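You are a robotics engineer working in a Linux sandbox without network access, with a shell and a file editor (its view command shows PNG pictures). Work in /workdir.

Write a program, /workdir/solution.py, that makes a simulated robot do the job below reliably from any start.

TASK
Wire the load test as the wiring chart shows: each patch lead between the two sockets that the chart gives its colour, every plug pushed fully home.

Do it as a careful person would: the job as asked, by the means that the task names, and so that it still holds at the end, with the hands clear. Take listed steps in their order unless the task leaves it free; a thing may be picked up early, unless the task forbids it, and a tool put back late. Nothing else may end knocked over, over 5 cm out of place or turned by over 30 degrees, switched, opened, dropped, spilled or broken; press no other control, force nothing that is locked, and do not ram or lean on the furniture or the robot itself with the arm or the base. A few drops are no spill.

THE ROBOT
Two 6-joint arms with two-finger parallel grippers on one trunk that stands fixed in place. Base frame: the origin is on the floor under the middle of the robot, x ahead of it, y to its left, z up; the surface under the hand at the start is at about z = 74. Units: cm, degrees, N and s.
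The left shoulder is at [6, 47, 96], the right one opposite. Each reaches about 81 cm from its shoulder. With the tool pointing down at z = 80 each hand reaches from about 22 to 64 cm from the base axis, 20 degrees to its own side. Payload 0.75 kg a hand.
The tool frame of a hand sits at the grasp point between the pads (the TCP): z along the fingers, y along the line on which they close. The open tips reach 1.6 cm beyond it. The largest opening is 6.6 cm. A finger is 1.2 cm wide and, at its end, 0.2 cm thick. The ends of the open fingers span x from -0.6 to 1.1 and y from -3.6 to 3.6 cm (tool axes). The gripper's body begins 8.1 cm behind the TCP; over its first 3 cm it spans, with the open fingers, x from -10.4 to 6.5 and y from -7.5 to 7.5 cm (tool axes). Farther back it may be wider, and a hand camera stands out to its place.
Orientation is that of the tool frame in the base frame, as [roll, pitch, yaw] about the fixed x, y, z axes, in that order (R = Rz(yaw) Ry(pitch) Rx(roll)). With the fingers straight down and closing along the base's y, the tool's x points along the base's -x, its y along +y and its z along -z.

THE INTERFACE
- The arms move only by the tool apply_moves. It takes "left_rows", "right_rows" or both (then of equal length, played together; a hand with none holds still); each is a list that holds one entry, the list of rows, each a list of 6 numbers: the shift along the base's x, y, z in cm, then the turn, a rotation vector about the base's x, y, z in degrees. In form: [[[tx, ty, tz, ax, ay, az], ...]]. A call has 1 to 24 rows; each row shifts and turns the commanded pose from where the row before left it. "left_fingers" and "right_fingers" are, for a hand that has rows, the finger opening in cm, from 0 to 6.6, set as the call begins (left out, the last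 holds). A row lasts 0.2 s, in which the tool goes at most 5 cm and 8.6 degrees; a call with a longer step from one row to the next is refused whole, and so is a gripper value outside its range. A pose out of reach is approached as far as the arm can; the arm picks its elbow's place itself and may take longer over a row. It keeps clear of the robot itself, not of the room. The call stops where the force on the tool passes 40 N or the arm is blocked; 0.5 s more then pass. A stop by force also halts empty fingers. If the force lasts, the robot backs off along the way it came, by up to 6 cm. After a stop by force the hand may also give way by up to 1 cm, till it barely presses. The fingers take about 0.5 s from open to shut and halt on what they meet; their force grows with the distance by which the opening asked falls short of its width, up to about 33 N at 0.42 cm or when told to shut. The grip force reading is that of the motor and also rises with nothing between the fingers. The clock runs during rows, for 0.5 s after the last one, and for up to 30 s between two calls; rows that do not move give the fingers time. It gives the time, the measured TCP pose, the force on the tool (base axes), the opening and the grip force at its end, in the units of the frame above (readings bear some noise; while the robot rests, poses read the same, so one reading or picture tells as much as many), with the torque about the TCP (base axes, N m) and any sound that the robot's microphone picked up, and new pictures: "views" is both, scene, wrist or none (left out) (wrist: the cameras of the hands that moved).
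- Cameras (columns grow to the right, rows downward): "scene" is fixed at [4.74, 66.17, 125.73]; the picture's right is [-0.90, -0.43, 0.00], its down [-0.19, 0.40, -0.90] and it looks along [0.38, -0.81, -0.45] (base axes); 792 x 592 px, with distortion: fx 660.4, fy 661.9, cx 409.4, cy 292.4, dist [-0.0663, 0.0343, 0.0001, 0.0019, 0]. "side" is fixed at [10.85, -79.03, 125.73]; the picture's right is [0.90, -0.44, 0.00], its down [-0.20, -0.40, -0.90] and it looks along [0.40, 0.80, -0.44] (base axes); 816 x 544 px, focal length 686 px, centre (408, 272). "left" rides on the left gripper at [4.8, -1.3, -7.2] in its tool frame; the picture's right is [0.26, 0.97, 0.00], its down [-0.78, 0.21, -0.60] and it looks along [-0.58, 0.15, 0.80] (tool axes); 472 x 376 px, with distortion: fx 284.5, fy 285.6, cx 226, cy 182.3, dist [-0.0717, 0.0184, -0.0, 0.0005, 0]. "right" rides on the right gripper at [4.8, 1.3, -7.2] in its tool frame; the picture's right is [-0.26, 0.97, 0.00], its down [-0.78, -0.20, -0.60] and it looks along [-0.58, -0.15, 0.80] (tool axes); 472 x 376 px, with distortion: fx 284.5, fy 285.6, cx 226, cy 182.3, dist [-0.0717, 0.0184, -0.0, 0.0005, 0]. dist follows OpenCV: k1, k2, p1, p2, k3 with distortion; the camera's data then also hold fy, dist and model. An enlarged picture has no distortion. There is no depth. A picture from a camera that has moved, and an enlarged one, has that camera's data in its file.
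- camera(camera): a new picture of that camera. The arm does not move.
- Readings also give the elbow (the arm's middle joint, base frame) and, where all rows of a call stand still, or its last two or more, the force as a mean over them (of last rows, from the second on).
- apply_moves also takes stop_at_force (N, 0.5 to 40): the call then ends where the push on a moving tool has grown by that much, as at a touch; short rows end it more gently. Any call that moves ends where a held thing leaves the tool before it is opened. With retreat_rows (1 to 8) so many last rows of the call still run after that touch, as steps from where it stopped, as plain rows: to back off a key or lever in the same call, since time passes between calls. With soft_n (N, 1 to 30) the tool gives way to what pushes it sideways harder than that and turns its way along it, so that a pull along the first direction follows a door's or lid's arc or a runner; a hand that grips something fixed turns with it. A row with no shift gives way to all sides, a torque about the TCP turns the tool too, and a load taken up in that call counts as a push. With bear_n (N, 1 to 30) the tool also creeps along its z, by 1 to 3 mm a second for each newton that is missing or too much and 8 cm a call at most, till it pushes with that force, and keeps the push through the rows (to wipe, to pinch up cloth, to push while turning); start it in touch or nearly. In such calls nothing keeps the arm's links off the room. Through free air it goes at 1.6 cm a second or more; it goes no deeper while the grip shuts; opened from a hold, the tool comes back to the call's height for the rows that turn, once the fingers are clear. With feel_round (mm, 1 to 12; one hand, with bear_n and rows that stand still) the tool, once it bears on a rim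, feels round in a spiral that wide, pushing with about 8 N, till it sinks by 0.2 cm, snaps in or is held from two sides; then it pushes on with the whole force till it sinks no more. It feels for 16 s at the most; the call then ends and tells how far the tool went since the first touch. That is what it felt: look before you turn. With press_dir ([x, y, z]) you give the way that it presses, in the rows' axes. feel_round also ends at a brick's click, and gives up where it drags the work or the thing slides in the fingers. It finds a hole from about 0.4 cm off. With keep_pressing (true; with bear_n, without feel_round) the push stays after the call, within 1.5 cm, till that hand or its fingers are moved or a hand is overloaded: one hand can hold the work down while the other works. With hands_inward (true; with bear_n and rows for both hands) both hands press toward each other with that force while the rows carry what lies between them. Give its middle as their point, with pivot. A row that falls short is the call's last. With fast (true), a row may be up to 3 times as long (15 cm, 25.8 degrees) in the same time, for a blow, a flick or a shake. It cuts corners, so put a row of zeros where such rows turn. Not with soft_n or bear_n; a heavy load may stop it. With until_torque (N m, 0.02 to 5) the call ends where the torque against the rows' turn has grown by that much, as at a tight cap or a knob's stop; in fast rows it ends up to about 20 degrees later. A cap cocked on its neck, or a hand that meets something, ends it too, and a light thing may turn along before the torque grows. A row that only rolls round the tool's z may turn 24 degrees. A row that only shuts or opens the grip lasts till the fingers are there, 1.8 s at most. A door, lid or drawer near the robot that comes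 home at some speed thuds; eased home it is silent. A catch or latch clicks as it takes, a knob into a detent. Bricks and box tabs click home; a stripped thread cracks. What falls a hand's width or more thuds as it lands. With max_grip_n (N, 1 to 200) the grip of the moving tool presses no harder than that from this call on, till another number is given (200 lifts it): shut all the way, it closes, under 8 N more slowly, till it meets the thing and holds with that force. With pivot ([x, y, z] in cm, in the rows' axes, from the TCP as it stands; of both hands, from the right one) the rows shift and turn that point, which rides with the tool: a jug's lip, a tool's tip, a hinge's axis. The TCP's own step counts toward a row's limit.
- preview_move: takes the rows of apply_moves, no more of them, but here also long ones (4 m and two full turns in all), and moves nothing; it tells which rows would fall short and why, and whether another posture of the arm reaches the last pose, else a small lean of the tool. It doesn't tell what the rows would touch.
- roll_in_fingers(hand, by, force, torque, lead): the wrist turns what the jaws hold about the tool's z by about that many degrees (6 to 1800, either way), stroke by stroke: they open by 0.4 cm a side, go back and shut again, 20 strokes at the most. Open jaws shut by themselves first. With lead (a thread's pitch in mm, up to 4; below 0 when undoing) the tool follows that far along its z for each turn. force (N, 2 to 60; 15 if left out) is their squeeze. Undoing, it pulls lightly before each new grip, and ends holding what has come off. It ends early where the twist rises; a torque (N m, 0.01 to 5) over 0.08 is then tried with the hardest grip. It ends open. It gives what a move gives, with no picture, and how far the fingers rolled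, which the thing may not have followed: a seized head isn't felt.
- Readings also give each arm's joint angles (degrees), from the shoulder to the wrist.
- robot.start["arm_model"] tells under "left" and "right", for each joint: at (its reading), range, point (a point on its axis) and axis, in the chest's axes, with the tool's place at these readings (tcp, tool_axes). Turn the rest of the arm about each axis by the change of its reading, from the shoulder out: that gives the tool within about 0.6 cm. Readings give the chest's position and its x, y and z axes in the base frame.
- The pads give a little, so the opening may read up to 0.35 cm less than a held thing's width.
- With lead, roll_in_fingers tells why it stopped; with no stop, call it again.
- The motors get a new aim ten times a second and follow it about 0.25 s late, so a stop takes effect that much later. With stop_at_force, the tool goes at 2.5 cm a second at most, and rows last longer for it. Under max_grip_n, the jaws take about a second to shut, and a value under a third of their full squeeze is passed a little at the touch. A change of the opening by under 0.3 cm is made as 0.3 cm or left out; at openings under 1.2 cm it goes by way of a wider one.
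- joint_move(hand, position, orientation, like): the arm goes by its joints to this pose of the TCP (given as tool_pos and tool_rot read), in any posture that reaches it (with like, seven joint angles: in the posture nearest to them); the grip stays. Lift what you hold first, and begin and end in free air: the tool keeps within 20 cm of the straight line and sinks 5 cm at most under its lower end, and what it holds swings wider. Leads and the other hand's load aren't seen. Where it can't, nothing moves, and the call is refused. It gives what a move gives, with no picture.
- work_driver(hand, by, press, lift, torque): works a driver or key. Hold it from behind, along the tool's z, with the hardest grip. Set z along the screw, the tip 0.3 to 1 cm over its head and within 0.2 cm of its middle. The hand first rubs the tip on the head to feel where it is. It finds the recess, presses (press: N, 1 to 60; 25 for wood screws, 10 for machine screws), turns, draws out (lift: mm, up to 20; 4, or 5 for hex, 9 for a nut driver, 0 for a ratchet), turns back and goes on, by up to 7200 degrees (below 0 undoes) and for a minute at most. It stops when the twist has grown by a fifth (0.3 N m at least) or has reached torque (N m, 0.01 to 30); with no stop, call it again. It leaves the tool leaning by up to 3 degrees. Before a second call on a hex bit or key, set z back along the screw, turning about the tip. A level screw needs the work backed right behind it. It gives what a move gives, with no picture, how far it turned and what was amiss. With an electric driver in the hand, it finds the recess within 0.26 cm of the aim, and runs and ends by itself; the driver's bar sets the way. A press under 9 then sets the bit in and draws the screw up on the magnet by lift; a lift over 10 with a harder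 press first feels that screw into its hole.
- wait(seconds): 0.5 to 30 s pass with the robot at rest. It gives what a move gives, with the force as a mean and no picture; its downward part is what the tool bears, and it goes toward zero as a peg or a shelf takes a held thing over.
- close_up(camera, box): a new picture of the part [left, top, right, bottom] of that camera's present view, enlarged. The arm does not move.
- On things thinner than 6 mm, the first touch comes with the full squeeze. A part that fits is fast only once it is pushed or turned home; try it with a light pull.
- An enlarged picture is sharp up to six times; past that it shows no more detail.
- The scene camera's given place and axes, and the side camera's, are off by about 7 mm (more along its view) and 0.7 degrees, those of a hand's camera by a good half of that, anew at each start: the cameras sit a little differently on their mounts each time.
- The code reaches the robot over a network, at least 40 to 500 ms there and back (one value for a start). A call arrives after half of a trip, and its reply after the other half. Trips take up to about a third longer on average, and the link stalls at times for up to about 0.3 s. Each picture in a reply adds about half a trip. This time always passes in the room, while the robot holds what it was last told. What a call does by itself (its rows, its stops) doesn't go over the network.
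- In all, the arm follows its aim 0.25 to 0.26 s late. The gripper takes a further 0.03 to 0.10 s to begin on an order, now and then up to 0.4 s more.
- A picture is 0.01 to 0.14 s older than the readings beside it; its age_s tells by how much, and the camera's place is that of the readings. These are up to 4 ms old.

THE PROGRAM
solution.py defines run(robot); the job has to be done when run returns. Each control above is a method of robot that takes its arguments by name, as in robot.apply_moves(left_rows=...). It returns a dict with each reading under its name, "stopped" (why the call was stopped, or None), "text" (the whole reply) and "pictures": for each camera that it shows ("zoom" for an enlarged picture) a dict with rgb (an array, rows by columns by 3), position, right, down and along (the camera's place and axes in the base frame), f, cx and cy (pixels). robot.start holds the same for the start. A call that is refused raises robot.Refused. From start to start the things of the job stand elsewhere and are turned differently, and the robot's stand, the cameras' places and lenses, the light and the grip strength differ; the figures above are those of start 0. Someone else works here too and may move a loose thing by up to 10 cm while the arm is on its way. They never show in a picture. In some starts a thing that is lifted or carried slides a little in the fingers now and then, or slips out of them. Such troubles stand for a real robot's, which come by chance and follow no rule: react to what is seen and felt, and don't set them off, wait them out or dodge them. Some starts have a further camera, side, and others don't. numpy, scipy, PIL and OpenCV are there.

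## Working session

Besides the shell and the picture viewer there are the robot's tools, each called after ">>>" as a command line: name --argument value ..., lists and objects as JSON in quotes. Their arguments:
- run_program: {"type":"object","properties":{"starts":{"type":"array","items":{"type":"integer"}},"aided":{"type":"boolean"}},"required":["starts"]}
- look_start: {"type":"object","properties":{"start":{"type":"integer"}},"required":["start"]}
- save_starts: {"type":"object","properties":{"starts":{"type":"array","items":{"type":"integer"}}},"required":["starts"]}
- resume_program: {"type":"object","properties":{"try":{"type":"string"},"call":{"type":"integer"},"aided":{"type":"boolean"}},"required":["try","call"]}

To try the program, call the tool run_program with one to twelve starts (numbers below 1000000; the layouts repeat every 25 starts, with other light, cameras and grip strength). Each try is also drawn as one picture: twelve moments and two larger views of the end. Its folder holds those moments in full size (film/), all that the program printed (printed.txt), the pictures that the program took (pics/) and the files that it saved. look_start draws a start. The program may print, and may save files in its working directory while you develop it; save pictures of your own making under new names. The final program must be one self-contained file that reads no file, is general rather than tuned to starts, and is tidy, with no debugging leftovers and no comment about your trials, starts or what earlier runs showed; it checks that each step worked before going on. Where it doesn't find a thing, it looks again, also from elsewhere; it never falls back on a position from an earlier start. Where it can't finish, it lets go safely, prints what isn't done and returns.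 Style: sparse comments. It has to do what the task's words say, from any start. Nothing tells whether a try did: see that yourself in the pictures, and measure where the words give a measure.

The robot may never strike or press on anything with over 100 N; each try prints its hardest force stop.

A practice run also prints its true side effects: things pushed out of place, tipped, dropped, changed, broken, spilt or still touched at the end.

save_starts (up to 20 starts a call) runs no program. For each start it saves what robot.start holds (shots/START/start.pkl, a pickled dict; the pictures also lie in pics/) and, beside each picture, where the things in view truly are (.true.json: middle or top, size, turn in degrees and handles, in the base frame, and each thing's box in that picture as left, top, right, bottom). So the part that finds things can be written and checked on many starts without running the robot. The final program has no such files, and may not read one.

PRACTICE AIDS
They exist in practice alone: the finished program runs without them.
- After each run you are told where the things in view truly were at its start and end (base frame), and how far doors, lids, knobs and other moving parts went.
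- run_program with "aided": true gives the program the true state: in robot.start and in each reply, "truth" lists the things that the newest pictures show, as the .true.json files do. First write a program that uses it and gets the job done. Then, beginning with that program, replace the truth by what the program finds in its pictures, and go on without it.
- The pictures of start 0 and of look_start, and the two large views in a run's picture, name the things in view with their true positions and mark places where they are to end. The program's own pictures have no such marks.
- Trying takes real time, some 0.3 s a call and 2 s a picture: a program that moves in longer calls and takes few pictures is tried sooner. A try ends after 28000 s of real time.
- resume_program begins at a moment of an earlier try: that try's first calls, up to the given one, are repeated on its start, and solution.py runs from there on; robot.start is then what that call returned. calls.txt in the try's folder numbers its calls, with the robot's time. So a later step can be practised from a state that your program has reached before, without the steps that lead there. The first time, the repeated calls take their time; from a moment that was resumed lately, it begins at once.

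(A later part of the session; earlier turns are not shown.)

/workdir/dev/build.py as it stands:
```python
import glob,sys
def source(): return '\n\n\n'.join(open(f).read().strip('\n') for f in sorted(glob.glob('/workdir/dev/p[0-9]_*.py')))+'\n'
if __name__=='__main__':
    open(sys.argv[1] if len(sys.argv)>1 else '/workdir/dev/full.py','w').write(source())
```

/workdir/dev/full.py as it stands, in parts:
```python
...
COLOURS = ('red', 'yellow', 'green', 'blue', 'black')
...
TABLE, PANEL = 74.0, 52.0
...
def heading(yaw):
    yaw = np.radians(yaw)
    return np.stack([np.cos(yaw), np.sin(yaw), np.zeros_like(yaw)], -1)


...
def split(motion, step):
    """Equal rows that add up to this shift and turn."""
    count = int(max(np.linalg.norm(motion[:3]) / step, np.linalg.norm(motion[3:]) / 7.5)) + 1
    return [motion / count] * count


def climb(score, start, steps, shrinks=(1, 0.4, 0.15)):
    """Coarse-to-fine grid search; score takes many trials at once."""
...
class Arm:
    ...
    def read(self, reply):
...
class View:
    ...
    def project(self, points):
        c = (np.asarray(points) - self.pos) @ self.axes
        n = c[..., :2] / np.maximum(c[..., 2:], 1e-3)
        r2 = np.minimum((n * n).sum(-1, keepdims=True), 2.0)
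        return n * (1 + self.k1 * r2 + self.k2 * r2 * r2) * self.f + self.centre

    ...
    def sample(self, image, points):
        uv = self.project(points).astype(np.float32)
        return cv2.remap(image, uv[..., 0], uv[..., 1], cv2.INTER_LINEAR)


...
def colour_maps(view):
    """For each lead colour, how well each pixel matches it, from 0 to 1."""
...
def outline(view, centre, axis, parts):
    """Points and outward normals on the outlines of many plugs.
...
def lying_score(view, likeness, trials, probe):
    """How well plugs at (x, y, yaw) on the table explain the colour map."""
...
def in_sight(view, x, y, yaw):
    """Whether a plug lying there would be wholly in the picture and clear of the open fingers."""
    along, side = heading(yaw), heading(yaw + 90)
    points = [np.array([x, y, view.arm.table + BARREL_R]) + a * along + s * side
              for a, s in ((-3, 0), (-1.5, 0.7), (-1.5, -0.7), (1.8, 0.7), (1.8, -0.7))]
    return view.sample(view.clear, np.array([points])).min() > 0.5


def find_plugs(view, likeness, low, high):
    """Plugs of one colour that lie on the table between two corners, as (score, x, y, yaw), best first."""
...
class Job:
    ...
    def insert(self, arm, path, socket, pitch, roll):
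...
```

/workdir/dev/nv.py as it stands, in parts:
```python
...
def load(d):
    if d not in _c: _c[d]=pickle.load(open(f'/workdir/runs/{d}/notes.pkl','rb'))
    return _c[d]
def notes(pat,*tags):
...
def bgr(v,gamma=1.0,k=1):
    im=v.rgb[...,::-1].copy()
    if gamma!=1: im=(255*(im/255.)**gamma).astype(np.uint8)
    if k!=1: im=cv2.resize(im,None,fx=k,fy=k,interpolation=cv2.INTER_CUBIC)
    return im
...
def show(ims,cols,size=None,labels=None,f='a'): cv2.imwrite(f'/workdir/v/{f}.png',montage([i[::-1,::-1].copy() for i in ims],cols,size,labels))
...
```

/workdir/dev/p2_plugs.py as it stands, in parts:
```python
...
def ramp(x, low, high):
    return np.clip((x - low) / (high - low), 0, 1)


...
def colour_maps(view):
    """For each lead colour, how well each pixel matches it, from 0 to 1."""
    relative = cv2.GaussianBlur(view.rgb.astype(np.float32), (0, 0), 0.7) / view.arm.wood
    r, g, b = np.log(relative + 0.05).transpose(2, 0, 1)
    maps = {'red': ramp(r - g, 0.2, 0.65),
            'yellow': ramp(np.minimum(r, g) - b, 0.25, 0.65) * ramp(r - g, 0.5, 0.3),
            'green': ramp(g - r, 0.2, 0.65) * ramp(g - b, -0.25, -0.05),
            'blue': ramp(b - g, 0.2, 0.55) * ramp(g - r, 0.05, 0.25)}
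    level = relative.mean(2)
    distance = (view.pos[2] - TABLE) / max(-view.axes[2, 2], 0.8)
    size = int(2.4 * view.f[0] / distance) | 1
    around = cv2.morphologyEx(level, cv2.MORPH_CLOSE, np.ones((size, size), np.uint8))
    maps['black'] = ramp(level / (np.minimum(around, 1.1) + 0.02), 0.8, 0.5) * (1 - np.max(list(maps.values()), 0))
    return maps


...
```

View /workdir/v/a.png

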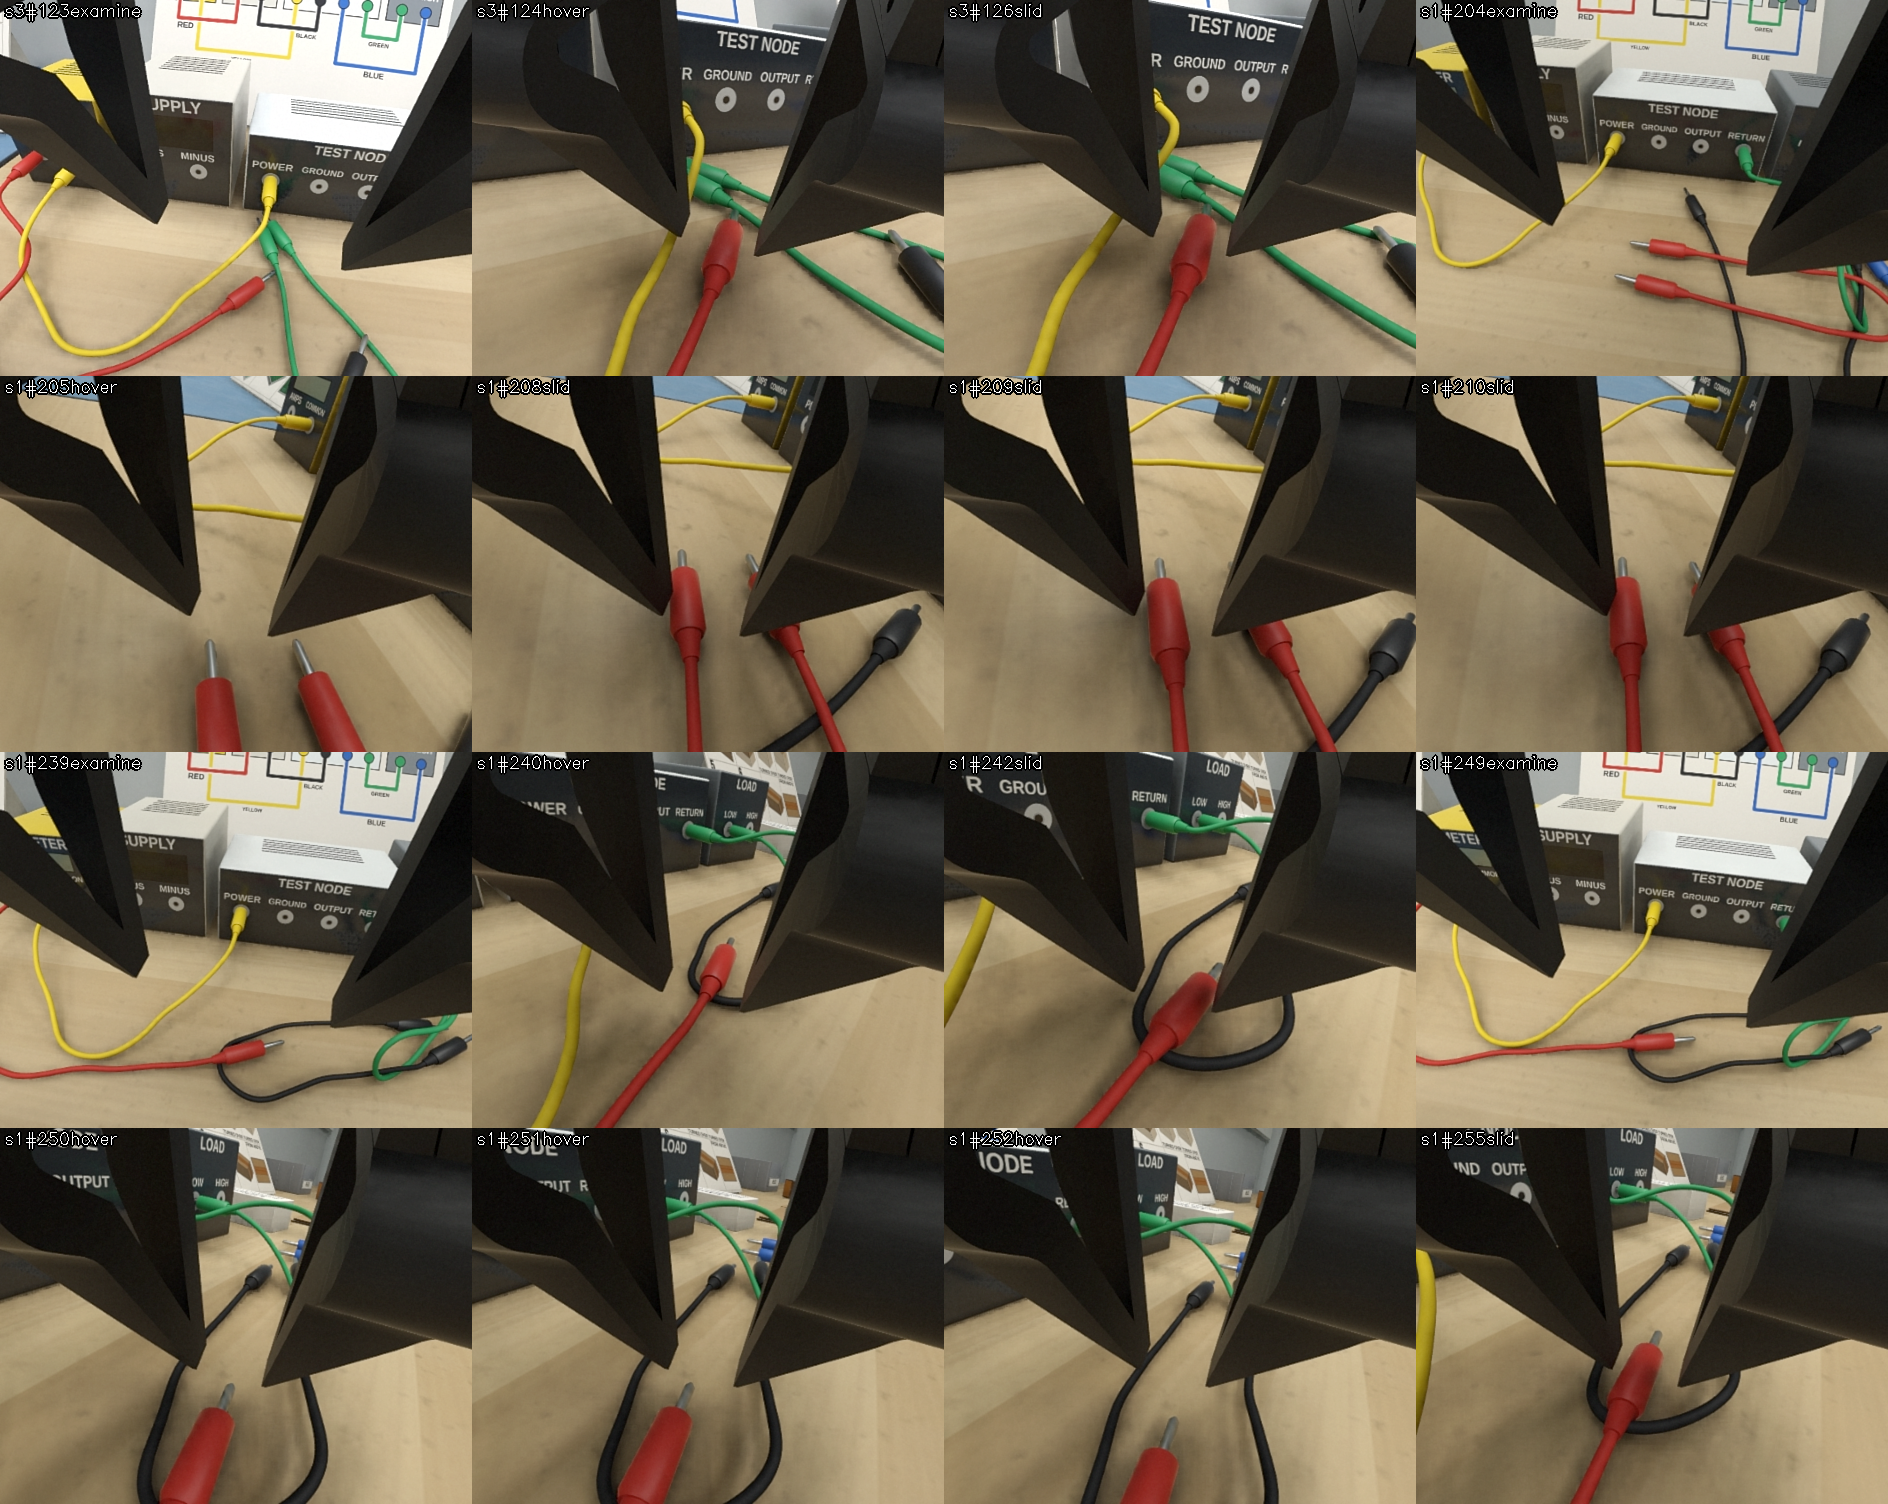

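```bash
cd /workdir; cat > /tmp/sc.py <<'E'
import sys; sys.path.insert(0,'/workdir/dev')
from nv import *
from collections import defaultdict
from multiprocessing import Pool
N=notes('016*','examine')+notes('016*','search')[::4]
def f(i):
    n=N[i]; v=n['view']; v.clear=v.arm.clear.astype(np.float32); M=colour_maps(v); out=[]
    for c in COLOURS:
        T=[t for t in n['truth'] if t['name']==c+' patch plug']
        for p in find_plugs(v,M[c]*v.clear,(20,v.pos[1]-30),(50.6,v.pos[1]+30)):
            tip=p[1:3]+.8*heading(p[3])[:2]
            d=[(np.linalg.norm(np.array(t['centre'][:2])-tip),t['centre'][2]) for t in T]
            d=min(d+[(99,0)])
            out.append((n['tag'],c=='black','true' if d[0]<1.3 and d[1]<75.6 else 'near' if d[0]<3.5 else 'false',p[0],n['id'],c,p[1:],p[2]-n['sockets'][:,1].mean()))
    return out
R=sum(Pool(8).map(f,range(len(N))),[])
pickle.dump(R,open('/tmp/sc.pkl','wb'))
D=defaultdict(list)
for r in R: D[r[:3]].append(r[3])
for k in sorted(D): print(k,len(D[k]),np.histogram(D[k],[.3,.4,.45,.5,.55,.6,.65,.7,.75,.8,.9,2])[0])
for r in R:
    if r[2]!='true' and r[3]>.58: print(r)
E
nproc; time python3 /tmp/sc.py | cut -c1-200
```

```text
2
('examine', False, 'false') 835 [224 393 106  68  11  11  10   6   6   0   0]
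('examine', False, 'near') 59 [15 41  0  2  1  0  0  0  0  0  0]
('examine', False, 'true') 136 [  0   0   0   0   1   2   4   1   3   5 120]
('examine', True, 'false') 543 [ 97 114 119 106  53  35  18   1   0   0   0]
('examine', True, 'near') 25 [ 2 12  4  2  2  0  1  2  0  0  0]
('examine', True, 'true') 60 [ 1  1  1  5  4 10 13  7  8 10  0]
('search', False, 'false') 1383 [783 313 143  72  38  22   7   3   2   0   0]
('search', False, 'near') 31 [13 14  3  1  0  0  0  0  0  0  0]
('search', False, 'true') 160 [ 2  0  2  3  3  2  3  2  5 54 84]
('search', True, 'false') 1401 [412 468 379 119  14   2   6   1   0   0   0]
('search', True, 'near') 24 [11  7  3  1  0  0  1  0  1  0  0]
('search', True, 'true') 78 [ 1  0  0  1  0  2  4 10 15 37  8]
('examine', False, 'false', np.float64(0.6508372759819031), '016s1#204', 'green', array([ 37.27, -17.19, 178.2 ]), np.float64(-19.16623180782611))
('examine', True, 'near', np.float64(0.6518220573663711), '016s1#450', 'black', array([47.47, -8.52,  7.2 ]), np.float64(-10.490983851813267))
('examine', True, 'near', np.float64(0.7271085902303457), '016s1#458', 'black', array([46.88, -8.26,  7.4 ]), np.float64(-10.236716615381093))
('examine', True, 'false', np.float64(0.6209085321426392), '016s2#66', 'black', array([45.78, 29.61,  2.8 ]), np.float64(32.18878653404018))
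('examine', True, 'false', np.float64(0.6225439286231995), '016s2#243', 'black', array([ 45.96,  29.97, 177.2 ]), np.float64(32.54832349903543))
('examine', True, 'false', np.float64(0.5830442082881928), '016s2#243', 'black', array([47.55, 29.97,  1.2 ]), np.float64(32.54832349903543))
('examine', False, 'false', np.float64(0.6159363687038422), '016s2#255', 'red', array([  39.15,   51.43, -168.  ]), np.float64(54.01480762419879))
('examine', False, 'false', np.float64(0.6582435667514801), '016s2#255', 'green', array([ 31.57,  48.88, -83.6 ]), np.float64(51.46647429086545))
('examine', False, 'false', np.float64(0.6241183876991272), '016s2#256', 'red', array([  39.31,   51.23, -170.4 ]), np.float64(53.815370469594214))
('examine', False, 'false', np.float64(0.6750973165035248), '016s2#256', 'green', array([ 31.63,  48.86, -83.6 ]), np.float64(51.44453713626087))
('examine', False, 'false', np.float64(0.6081952750682831), '016s2#256', 'green', array([31.51, 61.86, 86.8 ]), np.float64(64.43870380292755))
('examine', True, 'false', np.float64(0.6228238296508789), '016s2#278', 'black', array([  48.13,   29.98, -179.6 ]), np.float64(32.56273705644855))
('examine', False, 'false', np.float64(0.5970470011234283), '016s2#289', 'red', array([  39.16,   51.38, -167.  ]), np.float64(53.96010676286778))
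('examine', False, 'false', np.float64(0.659722089767456), '016s2#289', 'green', array([ 31.59,  48.89, -84.4 ]), np.float64(51.47177342953444))
('examine', False, 'false', np.float64(0.6300086677074432), '016s2#289', 'green', array([31.5 , 61.86, 86.8 ]), np.float64(64.44344009620112))
('examine', True, 'false', np.float64(0.6025954484939575), '016s2#289', 'black', array([ 34.07,  36.91, -77.2 ]), np.float64(39.48844009620111))
('examine', True, 'false', np.float64(0.6865392029285431), '016s2#320', 'black', array([ 39.32,  29.97, 179.6 ]), np.float64(32.55436625604292))
('examine', True, 'false', np.float64(0.6101172709465027), '016s2#331', 'black', array([  39.83,   57.27, -100.6 ]), np.float64(59.85242335288384))
('examine', True, 'false', np.float64(0.6222683364152909), '016s3#196', 'black', array([ 35.13,  46.67, -86.8 ]), np.float64(39.763733259816505))
('examine', True, 'false', np.float64(0.5950501787662505), '016s3#196', 'black', array([ 41.19,  65.28, -93.4 ]), np.float64(58.3762332598165))
('examine', False, 'false', np.float64(0.6007159948348999), '016s3#210', 'red', array([  39.33,   60.91, -168.4 ]), np.float64(54.003455722414515))
('examine', False, 'false', np.float64(0.6576266884803772), '016s3#210', 'green', array([ 31.51,  58.6 , -85.8 ]), np.float64(51.692622389081166))
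('examine', False, 'false', np.float64(0.5966881811618805), '016s3#210', 'green', array([31.95, 71.61, 84.2 ]), np.float64(64.70178905574784))
('examine', True, 'false', np.float64(0.6070598065853119), '016s3#210', 'black', array([ 34.05,  47.19, -82.8 ]), np.float64(40.28512238908118))
('examine', True, 'false', np.float64(0.6233473539352417), '016s3#221', 'black', array([  45.72,   39.48, -180.  ]), np.float64(32.578959870561704))
('examine', True, 'false', np.float64(0.5841078996658325), '016s3#240', 'black', array([ 36.64,  47.36, -98.8 ]), np.float64(40.454036721049576))
('examine', True, 'false', np.float64(0.6161373925209046), '016s3#300', 'black', array([ 35.16,  46.6 , -85.  ]), np.float64(39.69567982801648))
('examine', False, 'false', np.float64(0.6041997969150543), '016s3#322', 'red', array([  39.25,   60.74, -172.  ]), np.float64(53.83905660404044))
('examine', False, 'false', np.float64(0.685483992099762), '016s3#322', 'green', array([ 31.51,  58.58, -86.8 ]), np.float64(51.6757232707071))
('examine', False, 'false', np.float64(0.633367121219635), '016s3#322', 'green', array([31.95, 71.54, 83.6 ]), np.float64(64.63238993737376))
('examine', True, 'false', np.float64(0.5947867631912231), '016s3#322', 'black', array([ 34.16,  46.56, -76.6 ]), np.float64(39.65988993737378))
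('examine', True, 'false', np.float64(0.5934077000617981), '016s3#322', 'black', array([36.18, 50.89, -5.2 ]), np.float64(43.986556604040445))
('examine', True, 'false', np.float64(0.6324016857147217), '016s3#323', 'black', array([ 46.3 ,  39.48, 179.  ]), np.float64(32.575715419852955))
('examine', False, 'false', np.float64(0.6274286806583405), '016s3#324', 'red', array([  39.23,   60.89, -167.6 ]), np.float64(53.99042442233295))
('examine', False, 'false', np.float64(0.664758563041687), '016s3#324', 'green', array([ 31.53,  58.61, -86.4 ]), np.float64(51.70209108899961))
('examine', False, 'false', np.float64(0.6046522259712219), '016s3#324', 'green', array([31.93, 71.58, 83.6 ]), np.float64(64.67375775566627))
('examine', True, 'false', np.float64(0.6203526937961579), '016s3#324', 'black', array([36.16, 50.86, -5.6 ]), np.float64(43.95542442233295))
('examine', True, 'false', np.float64(0.6023686480522156), '016s3#324', 'black', array([ 34.14,  46.61, -76.8 ]), np.float64(39.708757755666284))
('examine', True, 'false', np.float64(0.6533039927482605), '016s3#394', 'black', array([42.05, 67.48, 94.8 ]), np.float64(60.57662812670375))
('examine', True, 'false', np.float64(0.6169322144426406), '016s3#394', 'black', array([ 37.38,  61.49, -82.4 ]), np.float64(54.58412812670375))
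('examine', True, 'false', np.float64(0.6132787823677063), '016s3#394', 'black', array([ 41.81,  62.9 , -98.2 ]), np.float64(55.99329479337043))
('examine', False, 'false', np.float64(0.7294713258743286), '016s4#79', 'green', array([35.61, 62.27, -2.  ]), np.float64(64.94804184632655))
('examine', False, 'false', np.float64(0.669819176197052), '016s4#79', 'green', array([35.92, 47.81, -7.6 ]), np.float64(50.488041846326546))
('examine', True, 'false', np.float64(0.6545889937877655), '016s4#79', 'black', array([40.78, 57.32, 94.  ]), np.float64(59.99387517965988))
('examine', True, 'false', np.float64(0.6462812973558902), '016s4#79', 'black', array([ 40.8 ,  53.06, -97.4 ]), np.float64(55.733875179659876))
('examine', False, 'false', np.float64(0.7497976124286652), '016s4#85', 'green', array([35.75, 62.29, -2.  ]), np.float64(64.96685895139164))
('examine', False, 'false', np.float64(0.6756338179111481), '016s4#85', 'green', array([35.81, 47.83,  1.4 ]), np.float64(50.50935895139165))
('examine', True, 'false', np.float64(0.6422272086143493), '016s4#85', 'black', array([ 40.97,  53.13, -95.4 ]), np.float64(55.81102561805831))
('examine', True, 'false', np.float64(0.6163793593645096), '016s4#85', 'black', array([41.03, 57.32, 95.6 ]), np.float64(59.99852561805831))
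('examine', True, 'false', np.float64(0.6104542589187623), '016s4#85', 'black', array([ 36.85,  51.7 , -79.  ]), np.float64(54.376025618058314))
('examine', False, 'false', np.float64(0.7721167206764221), '016s4#91', 'green', array([35.69, 62.28, -0.4 ]), np.float64(64.95551925897026))
('examine', False, 'false', np.float64(0.7164267301559448), '016s4#91', 'green', array([35.93, 47.81, -3.6 ]), np.float64(50.48801925897026))
('examine', True, 'false', np.float64(0.68030827999115), '016s4#91', 'black', array([40.95, 57.35, 95.  ]), np.float64(60.0313525923036))
('examine', True, 'false', np.float64(0.6763977056741715), '016s4#91', 'black', array([ 40.94,  53.05, -96.  ]), np.float64(55.7238525923036))
('examine', False, 'false', np.float64(0.74574214220047), '016s4#97', 'green', array([35.66, 62.33, -0.4 ]), np.float64(65.00747337773805))
('examine', False, 'false', np.float64(0.6647210717201233), '016s4#97', 'green', array([35.95, 47.86, -0.4 ]), np.float64(50.53997337773806))
('examine', True, 'false', np.float64(0.6913825836777687), '016s4#97', 'black', array([ 40.94,  53.15, -96.  ]), np.float64(55.82747337773805))
('examine', True, 'false', np.float64(0.5953234857320786), '016s4#97', 'black', array([40.89, 57.45, 93.2 ]), np.float64(60.12414004440472))
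('examine', False, 'false', np.float64(0.7716414332389832), '016s4#103', 'green', array([35.75, 62.34, -0.4 ]), np.float64(65.02272564129717))
('examine', False, 'false', np.float64(0.715591698884964), '016s4#103', 'green', array([35.77, 47.85, -0.4 ]), np.float64(50.52772564129717))
('examine', True, 'false', np.float64(0.6945737528800964), '016s4#103', 'black', array([ 41.01,  53.12, -97.2 ]), np.float64(55.79939230796383))
('examine', True, 'false', np.float64(0.6666967499256133), '016s4#103', 'black', array([41.03, 57.43, 95.  ]), np.float64(60.11189230796383))
('examine', False, 'false', np.float64(0.7751736044883728), '016s4#109', 'green', array([35.71, 62.28, -0.4 ]), np.float64(64.95513087233472))
('examine', False, 'false', np.float64(0.7526059746742249), '016s4#109', 'green', array([35.89, 47.77, -1.  ]), np.float64(50.452630872334716))
('examine', True, 'false', np.float64(0.7065836906433105), '016s4#109', 'black', array([ 40.94,  52.95, -94.4 ]), np.float64(55.63096420566805))
('examine', True, 'false', np.float64(0.6472773253917694), '016s4#109', 'black', array([41.03, 57.32, 95.6 ]), np.float64(59.993464205668054))
('examine', True, 'false', np.float64(0.6070520221814513), '016s4#109', 'black', array([ 36.77,  51.54, -78.4 ]), np.float64(54.21513087233471))
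('examine', True, 'false', np.float64(0.5823968005180359), '016s4#374', 'black', array([45.5 , 29.86,  1.6 ]), np.float64(32.5389112044315))
('examine', True, 'false', np.float64(0.6404584568738938), '016s5#358', 'black', array([ 41.03,  55.13, -98.2 ]), np.float64(58.142098140561515))
('examine', True, 'false', np.float64(0.62934210896492), '016s5#381', 'black', array([ 41.18,  29.63, 177.4 ]), np.float64(32.641905740683534))
('examine', True, 'false', np.float64(0.6062331700325012), '016s5#457', 'black', array([37.21, 61.25, 76.  ]), np.float64(64.26274953304883))
('examine', True, 'false', np.float64(0.5955547714233398), '016s5#457', 'black', array([ 33.86,  36.93, -80.  ]), np.float64(39.9394161997155))
('examine', True, 'false', np.float64(0.6413593553379178), '016s5#523', 'black', array([ 33.85,  37.26, -80.  ]), np.float64(40.272753925055966))
('examine', True, 'false', np.float64(0.6071022236347199), '016s5#553', 'black', array([37.25, 61.18, 74.8 ]), np.float64(64.19311974619858))
('examine', True, 'false', np.float64(0.5912583518028259), '016s5#553', 'black', array([ 33.91,  36.87, -80.  ]), np.float64(39.87478641286524))
('examine', True, 'false', np.float64(0.5984434008598327), '016s5#568', 'black', array([ 39.83,  29.61, 177.8 ]), np.float64(32.62146920294535))
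('examine', True, 'false', np.float64(0.6181682134047151), '016s5#590', 'black', array([ 33.82,  37.26, -80.  ]), np.float64(40.27048908210421))
('examine', True, 'false', np.float64(0.6118639779090882), '016s5#590', 'black', array([  40.03,   56.35, -102.6 ]), np.float64(59.35965574877088))
('examine', False, 'false', np.float64(0.7897608876228333), '016s7#89', 'red', array([  38.7 ,   56.39, -130.  ]), np.float64(58.5953521760161))
('examine', True, 'false', np.float64(0.6699347066879273), '016s7#89', 'black', array([28.51, 30.05,  1.6 ]), np.float64(32.25368550934944))
('examine', True, 'false', np.float64(0.664912977218628), '016s7#89', 'black', array([ 35.25,  30.08, 177.8 ]), np.float64(32.29118550934944))
('examine', True, 'false', np.float64(0.6837729847431183), '016s7#90', 'black', array([ 35.19,  30.09, 177.8 ]), np.float64(32.298536584306795))
('examine', True, 'false', np.float64(0.6673799157142639), '016s7#90', 'black', array([28.48, 30.03,  2.2 ]), np.float64(32.2385365843068))
('examine', False, 'false', np.float64(0.7921739816665649), '016s7#98', 'red', array([  38.62,   56.46, -126.8 ]), np.float64(58.666914600571566))
('examine', True, 'false', np.float64(0.658104772567749), '016s7#98', 'black', array([28.47, 30.03,  1.6 ]), np.float64(32.23524793390491))
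('examine', True, 'false', np.float64(0.6265267252922058), '016s7#98', 'black', array([27.31, 30.05, -1.6 ]), np.float64(32.25774793390491))
('examine', True, 'false', np.float64(0.6786561119556427), '016s7#99', 'black', array([28.5 , 30.03,  3.2 ]), np.float64(32.24101800041123))
('examine', True, 'false', np.float64(0.6543593710660935), '016s7#99', 'black', array([ 35.34,  30.12, 179.4 ]), np.float64(32.32351800041123))
('examine', True, 'near', np.float64(0.7138569867610931), '016s7#168', 'black', array([ 44.59, -10.54, -78.  ]), np.float64(-8.335710341637437))
('examine', True, 'false', np.float64(0.6389164900779725), '016s7#269', 'black', array([ 35.7 ,  29.92, 178.4 ]), np.float64(32.13203145634803))
('examine', True, 'false', np.float64(0.6336235666275025), '016s7#269', 'black', array([43.81, 29.98,  3.2 ]), np.float64(32.192031456348026))
('examine', False, 'false', np.float64(0.6250535023212433), '016s7#345', 'red', array([  37.93,   63.01, -142.8 ]), np.float64(65.21658794556606))
('examine', False, 'false', np.float64(0.730202704668045), '016s7#345', 'green', array([ 30.46,  49.1 , -84.  ]), np.float64(51.309921278899395))
('examine', False, 'false', np.float64(0.6216683983802795), '016s7#345', 'green', array([30.29, 62.19, 86.8 ]), np.float64(64.39325461223274))
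('examine', True, 'false', np.float64(0.6240579736232758), '016s7#345', 'black', array([ 33.  ,  37.19, -78.  ]), np.float64(39.3924212788994))
('examine', True, 'false', np.float64(0.6770422911643982), '016s7#383', 'black', array([ 39.34,  55.91, -95.2 ]), np.float64(58.11958787143505))
('examine', True, 'false', np.float64(0.6098036032915115), '016s7#383', 'black', array([39.36, 59.85, 95.6 ]), np.float64(62.05292120476838))
('examine', True, 'false', np.float64(0.6566430097818374), '016s7#429', 'black', array([ 38.83,  57.25, -97.2 ]), np.float64(59.458792779296544))
('examine', True, 'false', np.float64(0.6772221624851227), '016s7#440', 'black', array([  32.8 ,   30.13, -177.8 ]), np.float64(32.3390374897263))
('examine', True, 'false', np.float64(0.6295371770858764), '016s7#441', 'black', array([ 31.36,  30.1 , 179.4 ]), np.float64(32.30403922741245))
('examine', True, 'false', np.float64(0.6135739934444427), '016s7#441', 'black', array([35.36, 41.25, 69.6 ]), np.float64(43.458205894079114))
('examine', True, 'false', np.float64(0.6001018989086151), '016s7#441', 'black', array([32.71, 40.98, 88.4 ]), np.float64(43.184039227412455))
('search', True, 'near', np.float64(0.6904407161474229), '016s1#55', 'black', array([ 45.69, -10.19, 179.4 ]), np.float64(-12.158032431363711))
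('search', True, 'false', np.float64(0.5828414282016456), '016s1#103', 'black', array([  39.91,   -9.88, -177.6 ]), np.float64(-11.856982628102784))
('search', True, 'near', np.float64(0.7544563341140748), '016s1#449', 'black', array([47.16, -8.23,  4.  ]), np.float64(-10.198752322532755))
('search', False, 'false', np.float64(0.6613454662263394), '016s2#122', 'green', array([ 38.84,  53.26, -94.4 ]), np.float64(55.84358431018119))
('search', False, 'false', np.float64(0.6370721153914929), '016s2#229', 'green', array([ 38.87,  53.27, -94.8 ]), np.float64(55.84835616791552))
('search', False, 'false', np.float64(0.6291110622137785), '016s2#241', 'green', array([ 38.87,  53.3 , -94.4 ]), np.float64(55.879070004858974))
('search', False, 'false', np.float64(0.6459100596606732), '016s2#253', 'green', array([ 38.85,  53.27, -94.6 ]), np.float64(55.85178360860651))
('search', False, 'false', np.float64(0.6214523360971361), '016s2#285', 'green', array([ 38.83,  53.31, -93.6 ]), np.float64(55.88793029832408))
('search', True, 'false', np.float64(0.6027499437332153), '016s2#306', 'black', array([44.7, 29.6,  3. ]), np.float64(32.18596681148071))
('search', False, 'false', np.float64(0.6435170084238052), '016s3#53', 'green', array([ 39.34,  62.94, -95.  ]), np.float64(56.03641537599077))
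('search', False, 'false', np.float64(0.6225027796626091), '016s3#206', 'green', array([ 38.92,  62.64, -95.  ]), np.float64(55.74017885033082))
('search', False, 'false', np.float64(0.6144840188324452), '016s3#217', 'green', array([ 38.98,  62.75, -94.8 ]), np.float64(55.85124754826641))
('search', False, 'false', np.float64(0.638375833556056), '016s3#228', 'green', array([ 38.94,  62.66, -95.  ]), np.float64(55.75860340083873))
('search', False, 'false', np.float64(0.6093488035351038), '016s3#251', 'green', array([ 38.98,  62.76, -95.4 ]), np.float64(55.85522930444862))
('search', False, 'false', np.float64(0.6046170651912689), '016s3#296', 'green', array([ 38.98,  62.77, -95.  ]), np.float64(55.863766438335965))
('search', False, 'false', np.float64(0.6517404944449663), '016s3#307', 'green', array([ 38.98,  62.71, -94.8 ]), np.float64(55.80631258919023))
('search', False, 'false', np.float64(0.6502432427741587), '016s3#318', 'green', array([ 38.94,  62.69, -95.  ]), np.float64(55.78746712181167))
('search', False, 'false', np.float64(0.6041997969150543), '016s3#322', 'red', array([  39.25,   60.74, -172.  ]), np.float64(53.83905660404044))
('search', False, 'false', np.float64(0.685483992099762), '016s3#322', 'green', array([ 31.51,  58.58, -86.8 ]), np.float64(51.6757232707071))
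('search', False, 'false', np.float64(0.633367121219635), '016s3#322', 'green', array([31.95, 71.54, 83.6 ]), np.float64(64.63238993737376))
('search', True, 'false', np.float64(0.5947867631912231), '016s3#322', 'black', array([ 34.16,  46.56, -76.6 ]), np.float64(39.65988993737378))
('search', True, 'false', np.float64(0.5934077000617981), '016s3#322', 'black', array([36.18, 50.89, -5.2 ]), np.float64(43.986556604040445))
('search', False, 'false', np.float64(0.6518141819536686), '016s3#333', 'green', array([ 39.04,  62.82, -94.8 ]), np.float64(55.92064205169019))
('search', True, 'false', np.float64(0.5929125618934632), '016s3#337', 'black', array([39.43, 39.22,  2.2 ]), np.float64(32.31675880809055))
('search', True, 'false', np.float64(0.5879168903827667), '016s3#391', 'black', array([45.84, 39.15,  1.  ]), np.float64(32.24636901493276))
('search', False, 'false', np.float64(0.642324007153511), '016s3#395', 'green', array([ 38.98,  62.71, -94.4 ]), np.float64(55.80479390656809))
('search', False, 'false', np.float64(0.6585547626018524), '016s3#399', 'green', array([ 39.07,  62.77, -95.4 ]), np.float64(55.86317548163637))
('search', False, 'false', np.float64(0.6499883329868317), '016s3#407', 'green', array([ 39.05,  62.71, -95.  ]), np.float64(55.80189890756123))
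('search', False, 'false', np.float64(0.7294713258743286), '016s4#79', 'green', array([35.61, 62.27, -2.  ]), np.float64(64.94804184632655))
('search', False, 'false', np.float64(0.669819176197052), '016s4#79', 'green', array([35.92, 47.81, -7.6 ]), np.float64(50.488041846326546))
('search', True, 'false', np.float64(0.6545889937877655), '016s4#79', 'black', array([40.78, 57.32, 94.  ]), np.float64(59.99387517965988))
('search', True, 'false', np.float64(0.6462812973558902), '016s4#79', 'black', array([ 40.8 ,  53.06, -97.4 ]), np.float64(55.733875179659876))
('search', False, 'false', np.float64(0.6437090645730495), '016s4#87', 'green', array([ 38.84,  53.24, -94.2 ]), np.float64(55.91810941389322))
('search', False, 'false', np.float64(0.7721167206764221), '016s4#91', 'green', array([35.69, 62.28, -0.4 ]), np.float64(64.95551925897026))
('search', False, 'false', np.float64(0.7164267301559448), '016s4#91', 'green', array([35.93, 47.81, -3.6 ]), np.float64(50.48801925897026))
('search', True, 'false', np.float64(0.68030827999115), '016s4#91', 'black', array([40.95, 57.35, 95.  ]), np.float64(60.0313525923036))
('search', True, 'false', np.float64(0.6763977056741715), '016s4#91', 'black', array([ 40.94,  53.05, -96.  ]), np.float64(55.7238525923036))
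('search', False, 'false', np.float64(0.6227907919883728), '016s4#99', 'green', array([ 38.81,  53.2 , -94.4 ]), np.float64(55.87604005773258))
('search', False, 'false', np.float64(0.7716414332389832), '016s4#103', 'green', array([35.75, 62.34, -0.4 ]), np.float64(65.02272564129717))
('search', False, 'false', np.float64(0.715591698884964), '016s4#103', 'green', array([35.77, 47.85, -0.4 ]), np.float64(50.52772564129717))
('search', True, 'false', np.float64(0.6945737528800964), '016s4#103', 'black', array([ 41.01,  53.12, -97.2 ]), np.float64(55.79939230796383))
('search', True, 'false', np.float64(0.6666967499256133), '016s4#103', 'black', array([41.03, 57.43, 95.  ]), np.float64(60.11189230796383))
('search', False, 'false', np.float64(0.6254761680960655), '016s4#111', 'green', array([ 38.83,  53.25, -93.6 ]), np.float64(55.92962464206658))
('search', False, 'false', np.float64(0.6183798329532146), '016s4#115', 'green', array([ 38.84,  53.23, -93.6 ]), np.float64(55.90877630561189))
('search', False, 'false', np.float64(0.6353387339413166), '016s4#372', 'green', array([ 38.78,  53.22, -93.6 ]), np.float64(55.89669583981899))
('search', False, 'false', np.float64(0.6488136315345764), '016s4#383', 'green', array([ 38.84,  53.23, -93.6 ]), np.float64(55.907810580753136))
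('search', False, 'false', np.float64(0.61008316218853), '016s5#222', 'green', array([ 39.34,  52.9 , -98.  ]), np.float64(55.91321858359418))
('search', False, 'false', np.float64(0.6011407971382141), '016s5#334', 'green', array([ 39.34,  53.03, -98.2 ]), np.float64(56.04249517123853))
('search', True, 'false', np.float64(0.7174908512830734), '016s7#97', 'black', array([ 27.52,  29.99, 174.4 ]), np.float64(32.198367726392405))
('search', True, 'false', np.float64(0.6532284325361252), '016s7#97', 'black', array([ 35.25,  30.05, 177.2 ]), np.float64(32.25586772639241))
real	4m23.224s
user	7m28.798s
sys	0m34.824s
```

```bash
cd /workdir; cat > /tmp/bk.py <<'E'
import sys; sys.path.insert(0,'/workdir/dev')
from nv import *
R=pickle.load(open('/tmp/sc.pkl','rb'))
ids=[(r[4],r[3],r[6]) for r in R if r[:3]==('examine',True,'true') and r[3]<.66]
ids=ids[::2][:10]
N={n['id']:n for n in notes('016*','examine')}
ims=[];L=[]
for i,s,p in ids:
    v=N[i]['view']; M=colour_maps(v)['black']; uv=v.project(np.r_[p[:2],74.6]).astype(int)
    a=cv2.copyMakeBorder(bgr(v),70,70,70,70,0); b=cv2.copyMakeBorder(cv2.cvtColor((M*255).astype(np.uint8),cv2.COLOR_GRAY2BGR),70,70,70,70,0)
    for im in (a,b): ims.append(im[uv[1]:uv[1]+140,uv[0]:uv[0]+140]); L.append(i[3:]+' %.2f'%s)
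show(ims,6,(260,260),L)
E
python3 /tmp/bk.py
```

```text
(no output)
```

View /workdir/v/a.png

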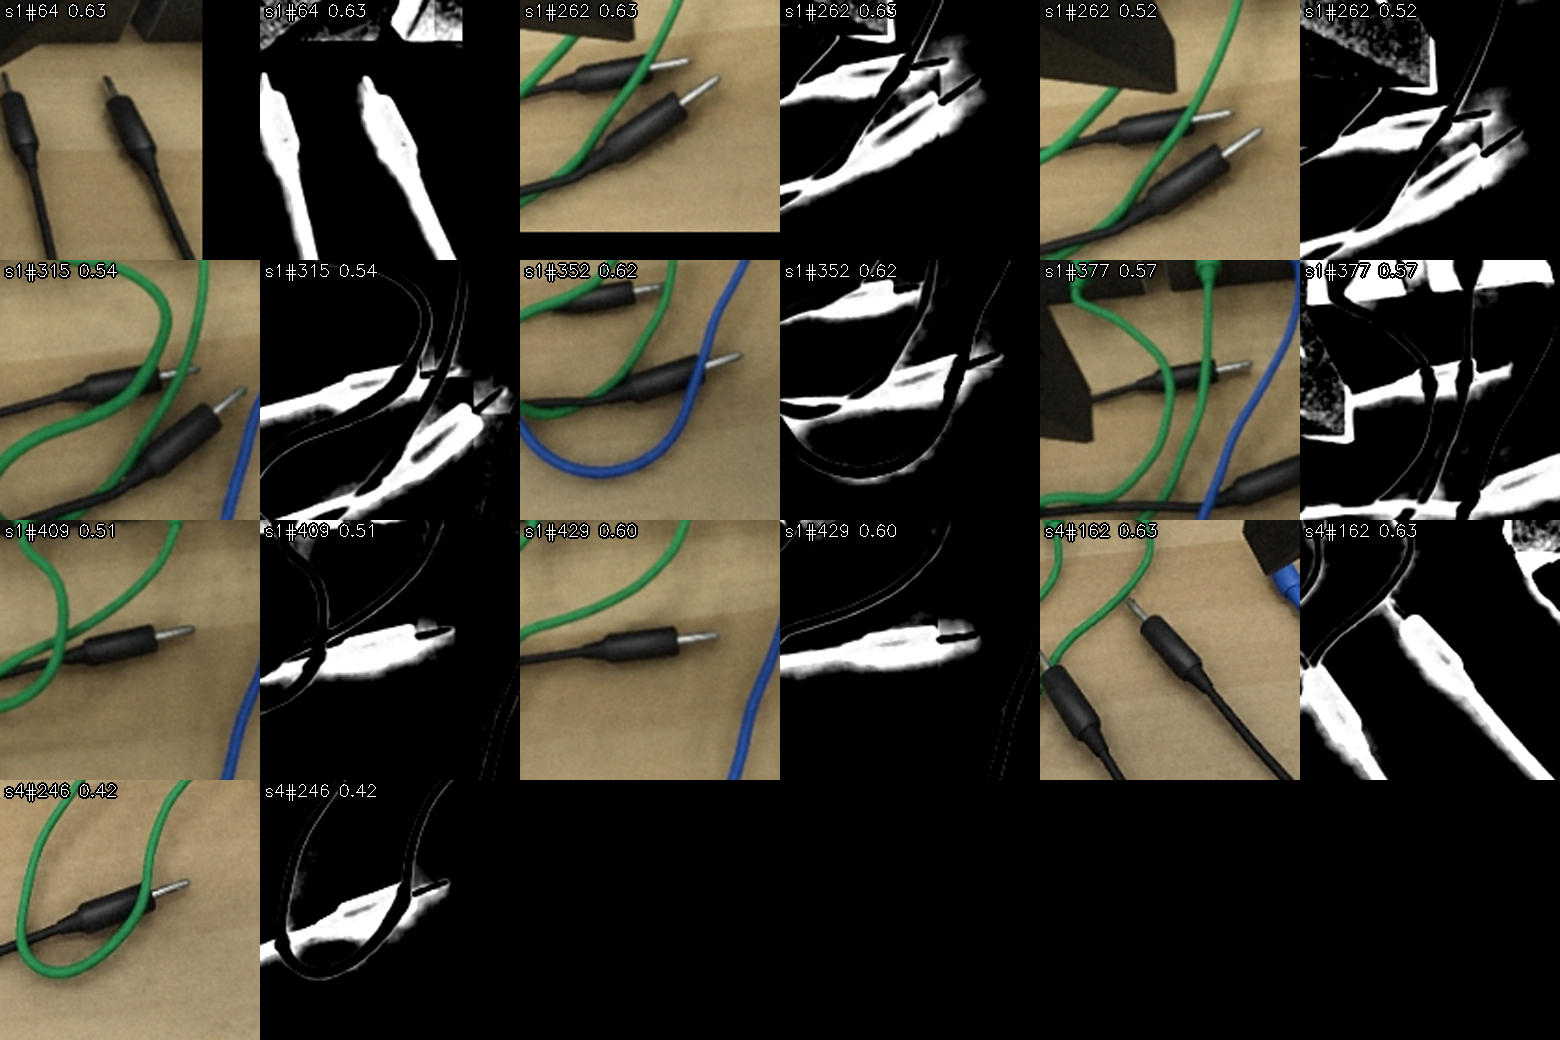

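```bash
cd /workdir; cat > /tmp/bk2.py <<'E'
import sys; sys.path.insert(0,'/workdir/dev')
from nv import *
from collections import defaultdict
D=defaultdict(list)
for n in notes('016*','examine')+notes('016*','search')[::3]:
    v=n['view']; v.clear=v.arm.clear.astype(np.float32)
    rel=cv2.GaussianBlur(v.rgb.astype(np.float32),(0,0),.7)/v.arm.wood
    r,g,b=np.log(rel+.05).transpose(2,0,1); level=rel.mean(2)
    size=int(2.4*v.f[0]/((v.pos[2]-TABLE)/max(-v.axes[2,2],.8)))|1
    around=cv2.morphologyEx(level,cv2.MORPH_CLOSE,np.ones((size,size),np.uint8))
    F=np.dstack([level/(np.minimum(around,1.1)+.02),b-r]).astype(np.float32)
    M=colour_maps(v)
    for t in n['truth']:
        if 'patch plug' not in t['name'] or t['centre'][2]>74.7: continue
        c=t['name'].split()[0]
        p=np.array(t['centre'][:2])-.8*heading(t['yaw']+90)[:2]
        best=None
        for yaw in (t['yaw']+90,t['yaw']-90):
            p=np.array(t['centre'][:2])-.8*heading(yaw)[:2]
            if not in_sight(v,*p,yaw): continue
            q,s=climb(lambda tr,sh:lying_score(v,M[c],tr,.12+.15*sh),np.r_[p,yaw],[.3,.3,1],(1,.4))
            if s>.7 and (best is None or s>best[1]): best=q,s
        if best is None: continue
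        q=best[0]; cen=np.r_[q[:2],v.arm.table+.59]
        P,Nn=outline(v,cen[None],heading(q[2])[None],[(a,.59,an) for a in np.linspace(-1,1,5) for an in (0,180)])
        k=(n['run'][9:],v.arm.name[0])
        if c=='black':
            D[k,'plug']+=list(v.sample(F,P-Nn*.2)[0])+list(v.sample(F,P-Nn*.5)[0])
        else:
            S=v.sample(F,P+Nn*.3)[0]; ok=v.sample(np.max([M[x] for x in COLOURS[:4]],0),P+Nn*.3)[0]<.1
            D[k,'shadow']+=list(S[ok&(S[:,0]<.8)])
for k in sorted(D):
    A=np.array(D[k]); 
    if len(A): print(k,len(A),'level',np.percentile(A[:,0],[5,25,50,75,95]),'b-r',np.percentile(A[:,1],[5,25,50,75,95]))
E
time python3 /tmp/bk2.py
```

```text
(('1', 'l'), 'plug') 40 level [0.2  0.23 0.29 0.33 0.46] b-r [-0.05  0.02  0.21  0.32  0.35]
(('1', 'l'), 'shadow') 109 level [0.24 0.61 0.67 0.72 0.78] b-r [-0.17 -0.15 -0.13 -0.09  0.09]
(('1', 'r'), 'plug') 380 level [0.18 0.24 0.29 0.36 0.5 ] b-r [-0.08  0.03  0.26  0.33  0.37]
(('1', 'r'), 'shadow') 119 level [0.34 0.65 0.7  0.74 0.78] b-r [-0.15 -0.12 -0.07 -0.02  0.22]
(('2', 'l'), 'shadow') 175 level [0.59 0.67 0.72 0.76 0.79] b-r [-0.17 -0.14 -0.12 -0.1  -0.06]
(('2', 'r'), 'plug') 320 level [0.18 0.25 0.3  0.38 0.49] b-r [-0.14  0.1   0.26  0.33  0.36]
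(('2', 'r'), 'shadow') 68 level [0.44 0.66 0.7  0.77 0.79] b-r [-0.16 -0.13 -0.1  -0.06 -0.  ]
(('3', 'l'), 'plug') 560 level [0.23 0.27 0.32 0.43 0.56] b-r [0.04 0.18 0.34 0.36 0.38]
(('3', 'l'), 'shadow') 96 level [0.62 0.71 0.74 0.77 0.79] b-r [-0.14 -0.12 -0.11 -0.09 -0.02]
(('3', 'r'), 'plug') 100 level [0.23 0.28 0.36 0.4  0.56] b-r [0.06 0.21 0.33 0.35 0.41]
(('3', 'r'), 'shadow') 28 level [0.71 0.76 0.79 0.79 0.8 ] b-r [-0.09 -0.07 -0.01 -0.    0.  ]
(('4', 'l'), 'plug') 60 level [0.21 0.28 0.37 0.48 0.8 ] b-r [-0.05  0.18  0.32  0.35  0.35]
(('4', 'l'), 'shadow') 50 level [0.59 0.7  0.73 0.77 0.79] b-r [-0.13 -0.11 -0.1  -0.09 -0.02]
(('4', 'r'), 'plug') 340 level [0.19 0.23 0.27 0.4  0.52] b-r [-0.07  0.12  0.29  0.34  0.36]
(('4', 'r'), 'shadow') 100 level [0.58 0.65 0.74 0.76 0.79] b-r [-0.14 -0.1  -0.07 -0.04  0.01]
(('5', 'l'), 'plug') 280 level [0.22 0.28 0.35 0.39 0.45] b-r [-0.02  0.04  0.2   0.3   0.34]
(('5', 'l'), 'shadow') 64 level [0.66 0.72 0.76 0.78 0.8 ] b-r [-0.14 -0.13 -0.11 -0.09 -0.05]
(('5', 'r'), 'plug') 780 level [0.19 0.23 0.27 0.33 0.44] b-r [-0.09  0.02  0.22  0.3   0.33]
(('5', 'r'), 'shadow') 104 level [0.6  0.67 0.74 0.76 0.79] b-r [-0.14 -0.1  -0.09 -0.06  0.28]
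(('7', 'l'), 'plug') 20 level [0.25 0.27 0.3  0.39 0.47] b-r [-0.02  0.2   0.32  0.35  0.37]
(('7', 'l'), 'shadow') 139 level [0.6  0.66 0.73 0.77 0.79] b-r [-0.16 -0.14 -0.12 -0.1  -0.07]
(('7', 'r'), 'plug') 180 level [0.2  0.26 0.32 0.42 0.54] b-r [-0.05  0.18  0.34  0.37  1.19]
(('7', 'r'), 'shadow') 42 level [0.63 0.67 0.71 0.73 0.78] b-r [-0.13 -0.1  -0.08 -0.05 -0.02]
real	0m53.403s
user	0m19.229s
sys	0m34.339s
```

```bash
cd /workdir; python3 - <<'E'
import re
s=open('dev/p2_plugs.py').read()
s=s.replace("""    maps['black'] = ramp(level / (np.minimum(around, 1.1) + 0.02), 0.8, 0.5) * (1 - np.max(list(maps.values()), 0))
""","""    shade = level / (np.minimum(around, 1.1) + 0.02) - 0.7 * np.clip(b - r, -0.15, 0.35)
    maps['black'] = ramp(shade, 0.66, 0.38) * (1 - np.max(list(maps.values()), 0))
""")
open('dev/p2_plugs.py','w').write(s)
E
python3 dev/build.py
cat > /tmp/sc2.py <<'E'
import os; os.environ['OMP_NUM_THREADS']='1'; os.environ['OPENBLAS_NUM_THREADS']='1'
import sys; sys.path.insert(0,'/workdir/dev')
from nv import *
cv2.setNumThreads(1)
from collections import defaultdict
from multiprocessing import Pool
N=notes('016*','examine')+notes('016*','search')[::4]
def f(i):
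    n=N[i]; v=n['view']; v.clear=v.arm.clear.astype(np.float32); M=colour_maps(v); out=[]; m=n['sockets'][:,1].mean()
    if abs(v.pos[1]-m)>31: return []
    for c in ['black']:
        T=[t for t in n['truth'] if t['name']==c+' patch plug']
        for p in find_plugs(v,M[c]*v.clear,(20,m-30),(50.6,m+30)):
            tip=p[1:3]+.8*heading(p[3])[:2]
            d=[(np.linalg.norm(np.array(t['centre'][:2])-tip),t['centre'][2]) for t in T]
            d=min(d+[(99,0)])
            out.append((n['tag'],c=='black','true' if d[0]<1.3 and d[1]<75.6 else 'near' if d[0]<3.5 else 'false',round(float(p[0]),2),n['id'],c,p[1:]))
    return out
R=sum(Pool(2).map(f,range(len(N))),[])
D=defaultdict(list)
for r in R: D[r[:3]].append(r[3])
for k in sorted(D): print(k,len(D[k]),np.histogram(D[k],[.3,.4,.45,.5,.55,.6,.65,.7,.75,.8,.9,2])[0])
for r in [r for r in R if r[2]!='true' and r[3]>.58][:12]: print(r)
E
time python3 /tmp/sc2.py | cut -c1-200
```

```text
('examine', True, 'false') 125 [54 55 12  3  1  0  0  0  0  0  0]
('examine', True, 'near') 23 [4 9 3 0 0 1 0 2 2 2 0]
('examine', True, 'true') 54 [ 0  2  0  1  2  2  1  2  3  7 34]
('search', True, 'false') 110 [79 24  6  0  1  0  0  0  0  0  0]
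('search', True, 'near') 7 [4 2 0 0 0 0 0 0 0 1 0]
('search', True, 'true') 76 [ 0  0  0  0  1  2  2  4 10 34 23]
('examine', True, 'near', 0.73, '016s1#100', 'black', array([ 46.21,  -5.33, 176.8 ]))
('examine', True, 'near', 0.75, '016s1#113', 'black', array([ 46.1 ,  -5.37, 179.2 ]))
('examine', True, 'near', 0.77, '016s1#450', 'black', array([47.4 , -8.54,  4.6 ]))
('examine', True, 'near', 0.84, '016s1#458', 'black', array([46.75, -8.26,  7.4 ]))
('examine', True, 'near', 0.62, '016s2#143', 'black', array([  46.38,  -15.42, -145.2 ]))
('examine', True, 'near', 0.84, '016s5#286', 'black', array([ 46.82,  -8.88, 169.8 ]))
('examine', True, 'near', 0.73, '016s7#168', 'black', array([ 44.65, -10.52, -77.6 ]))
('search', True, 'near', 0.81, '016s1#449', 'black', array([47.08, -8.18,  4.6 ]))
real	0m50.269s
user	0m43.325s
sys	0m29.419s
```

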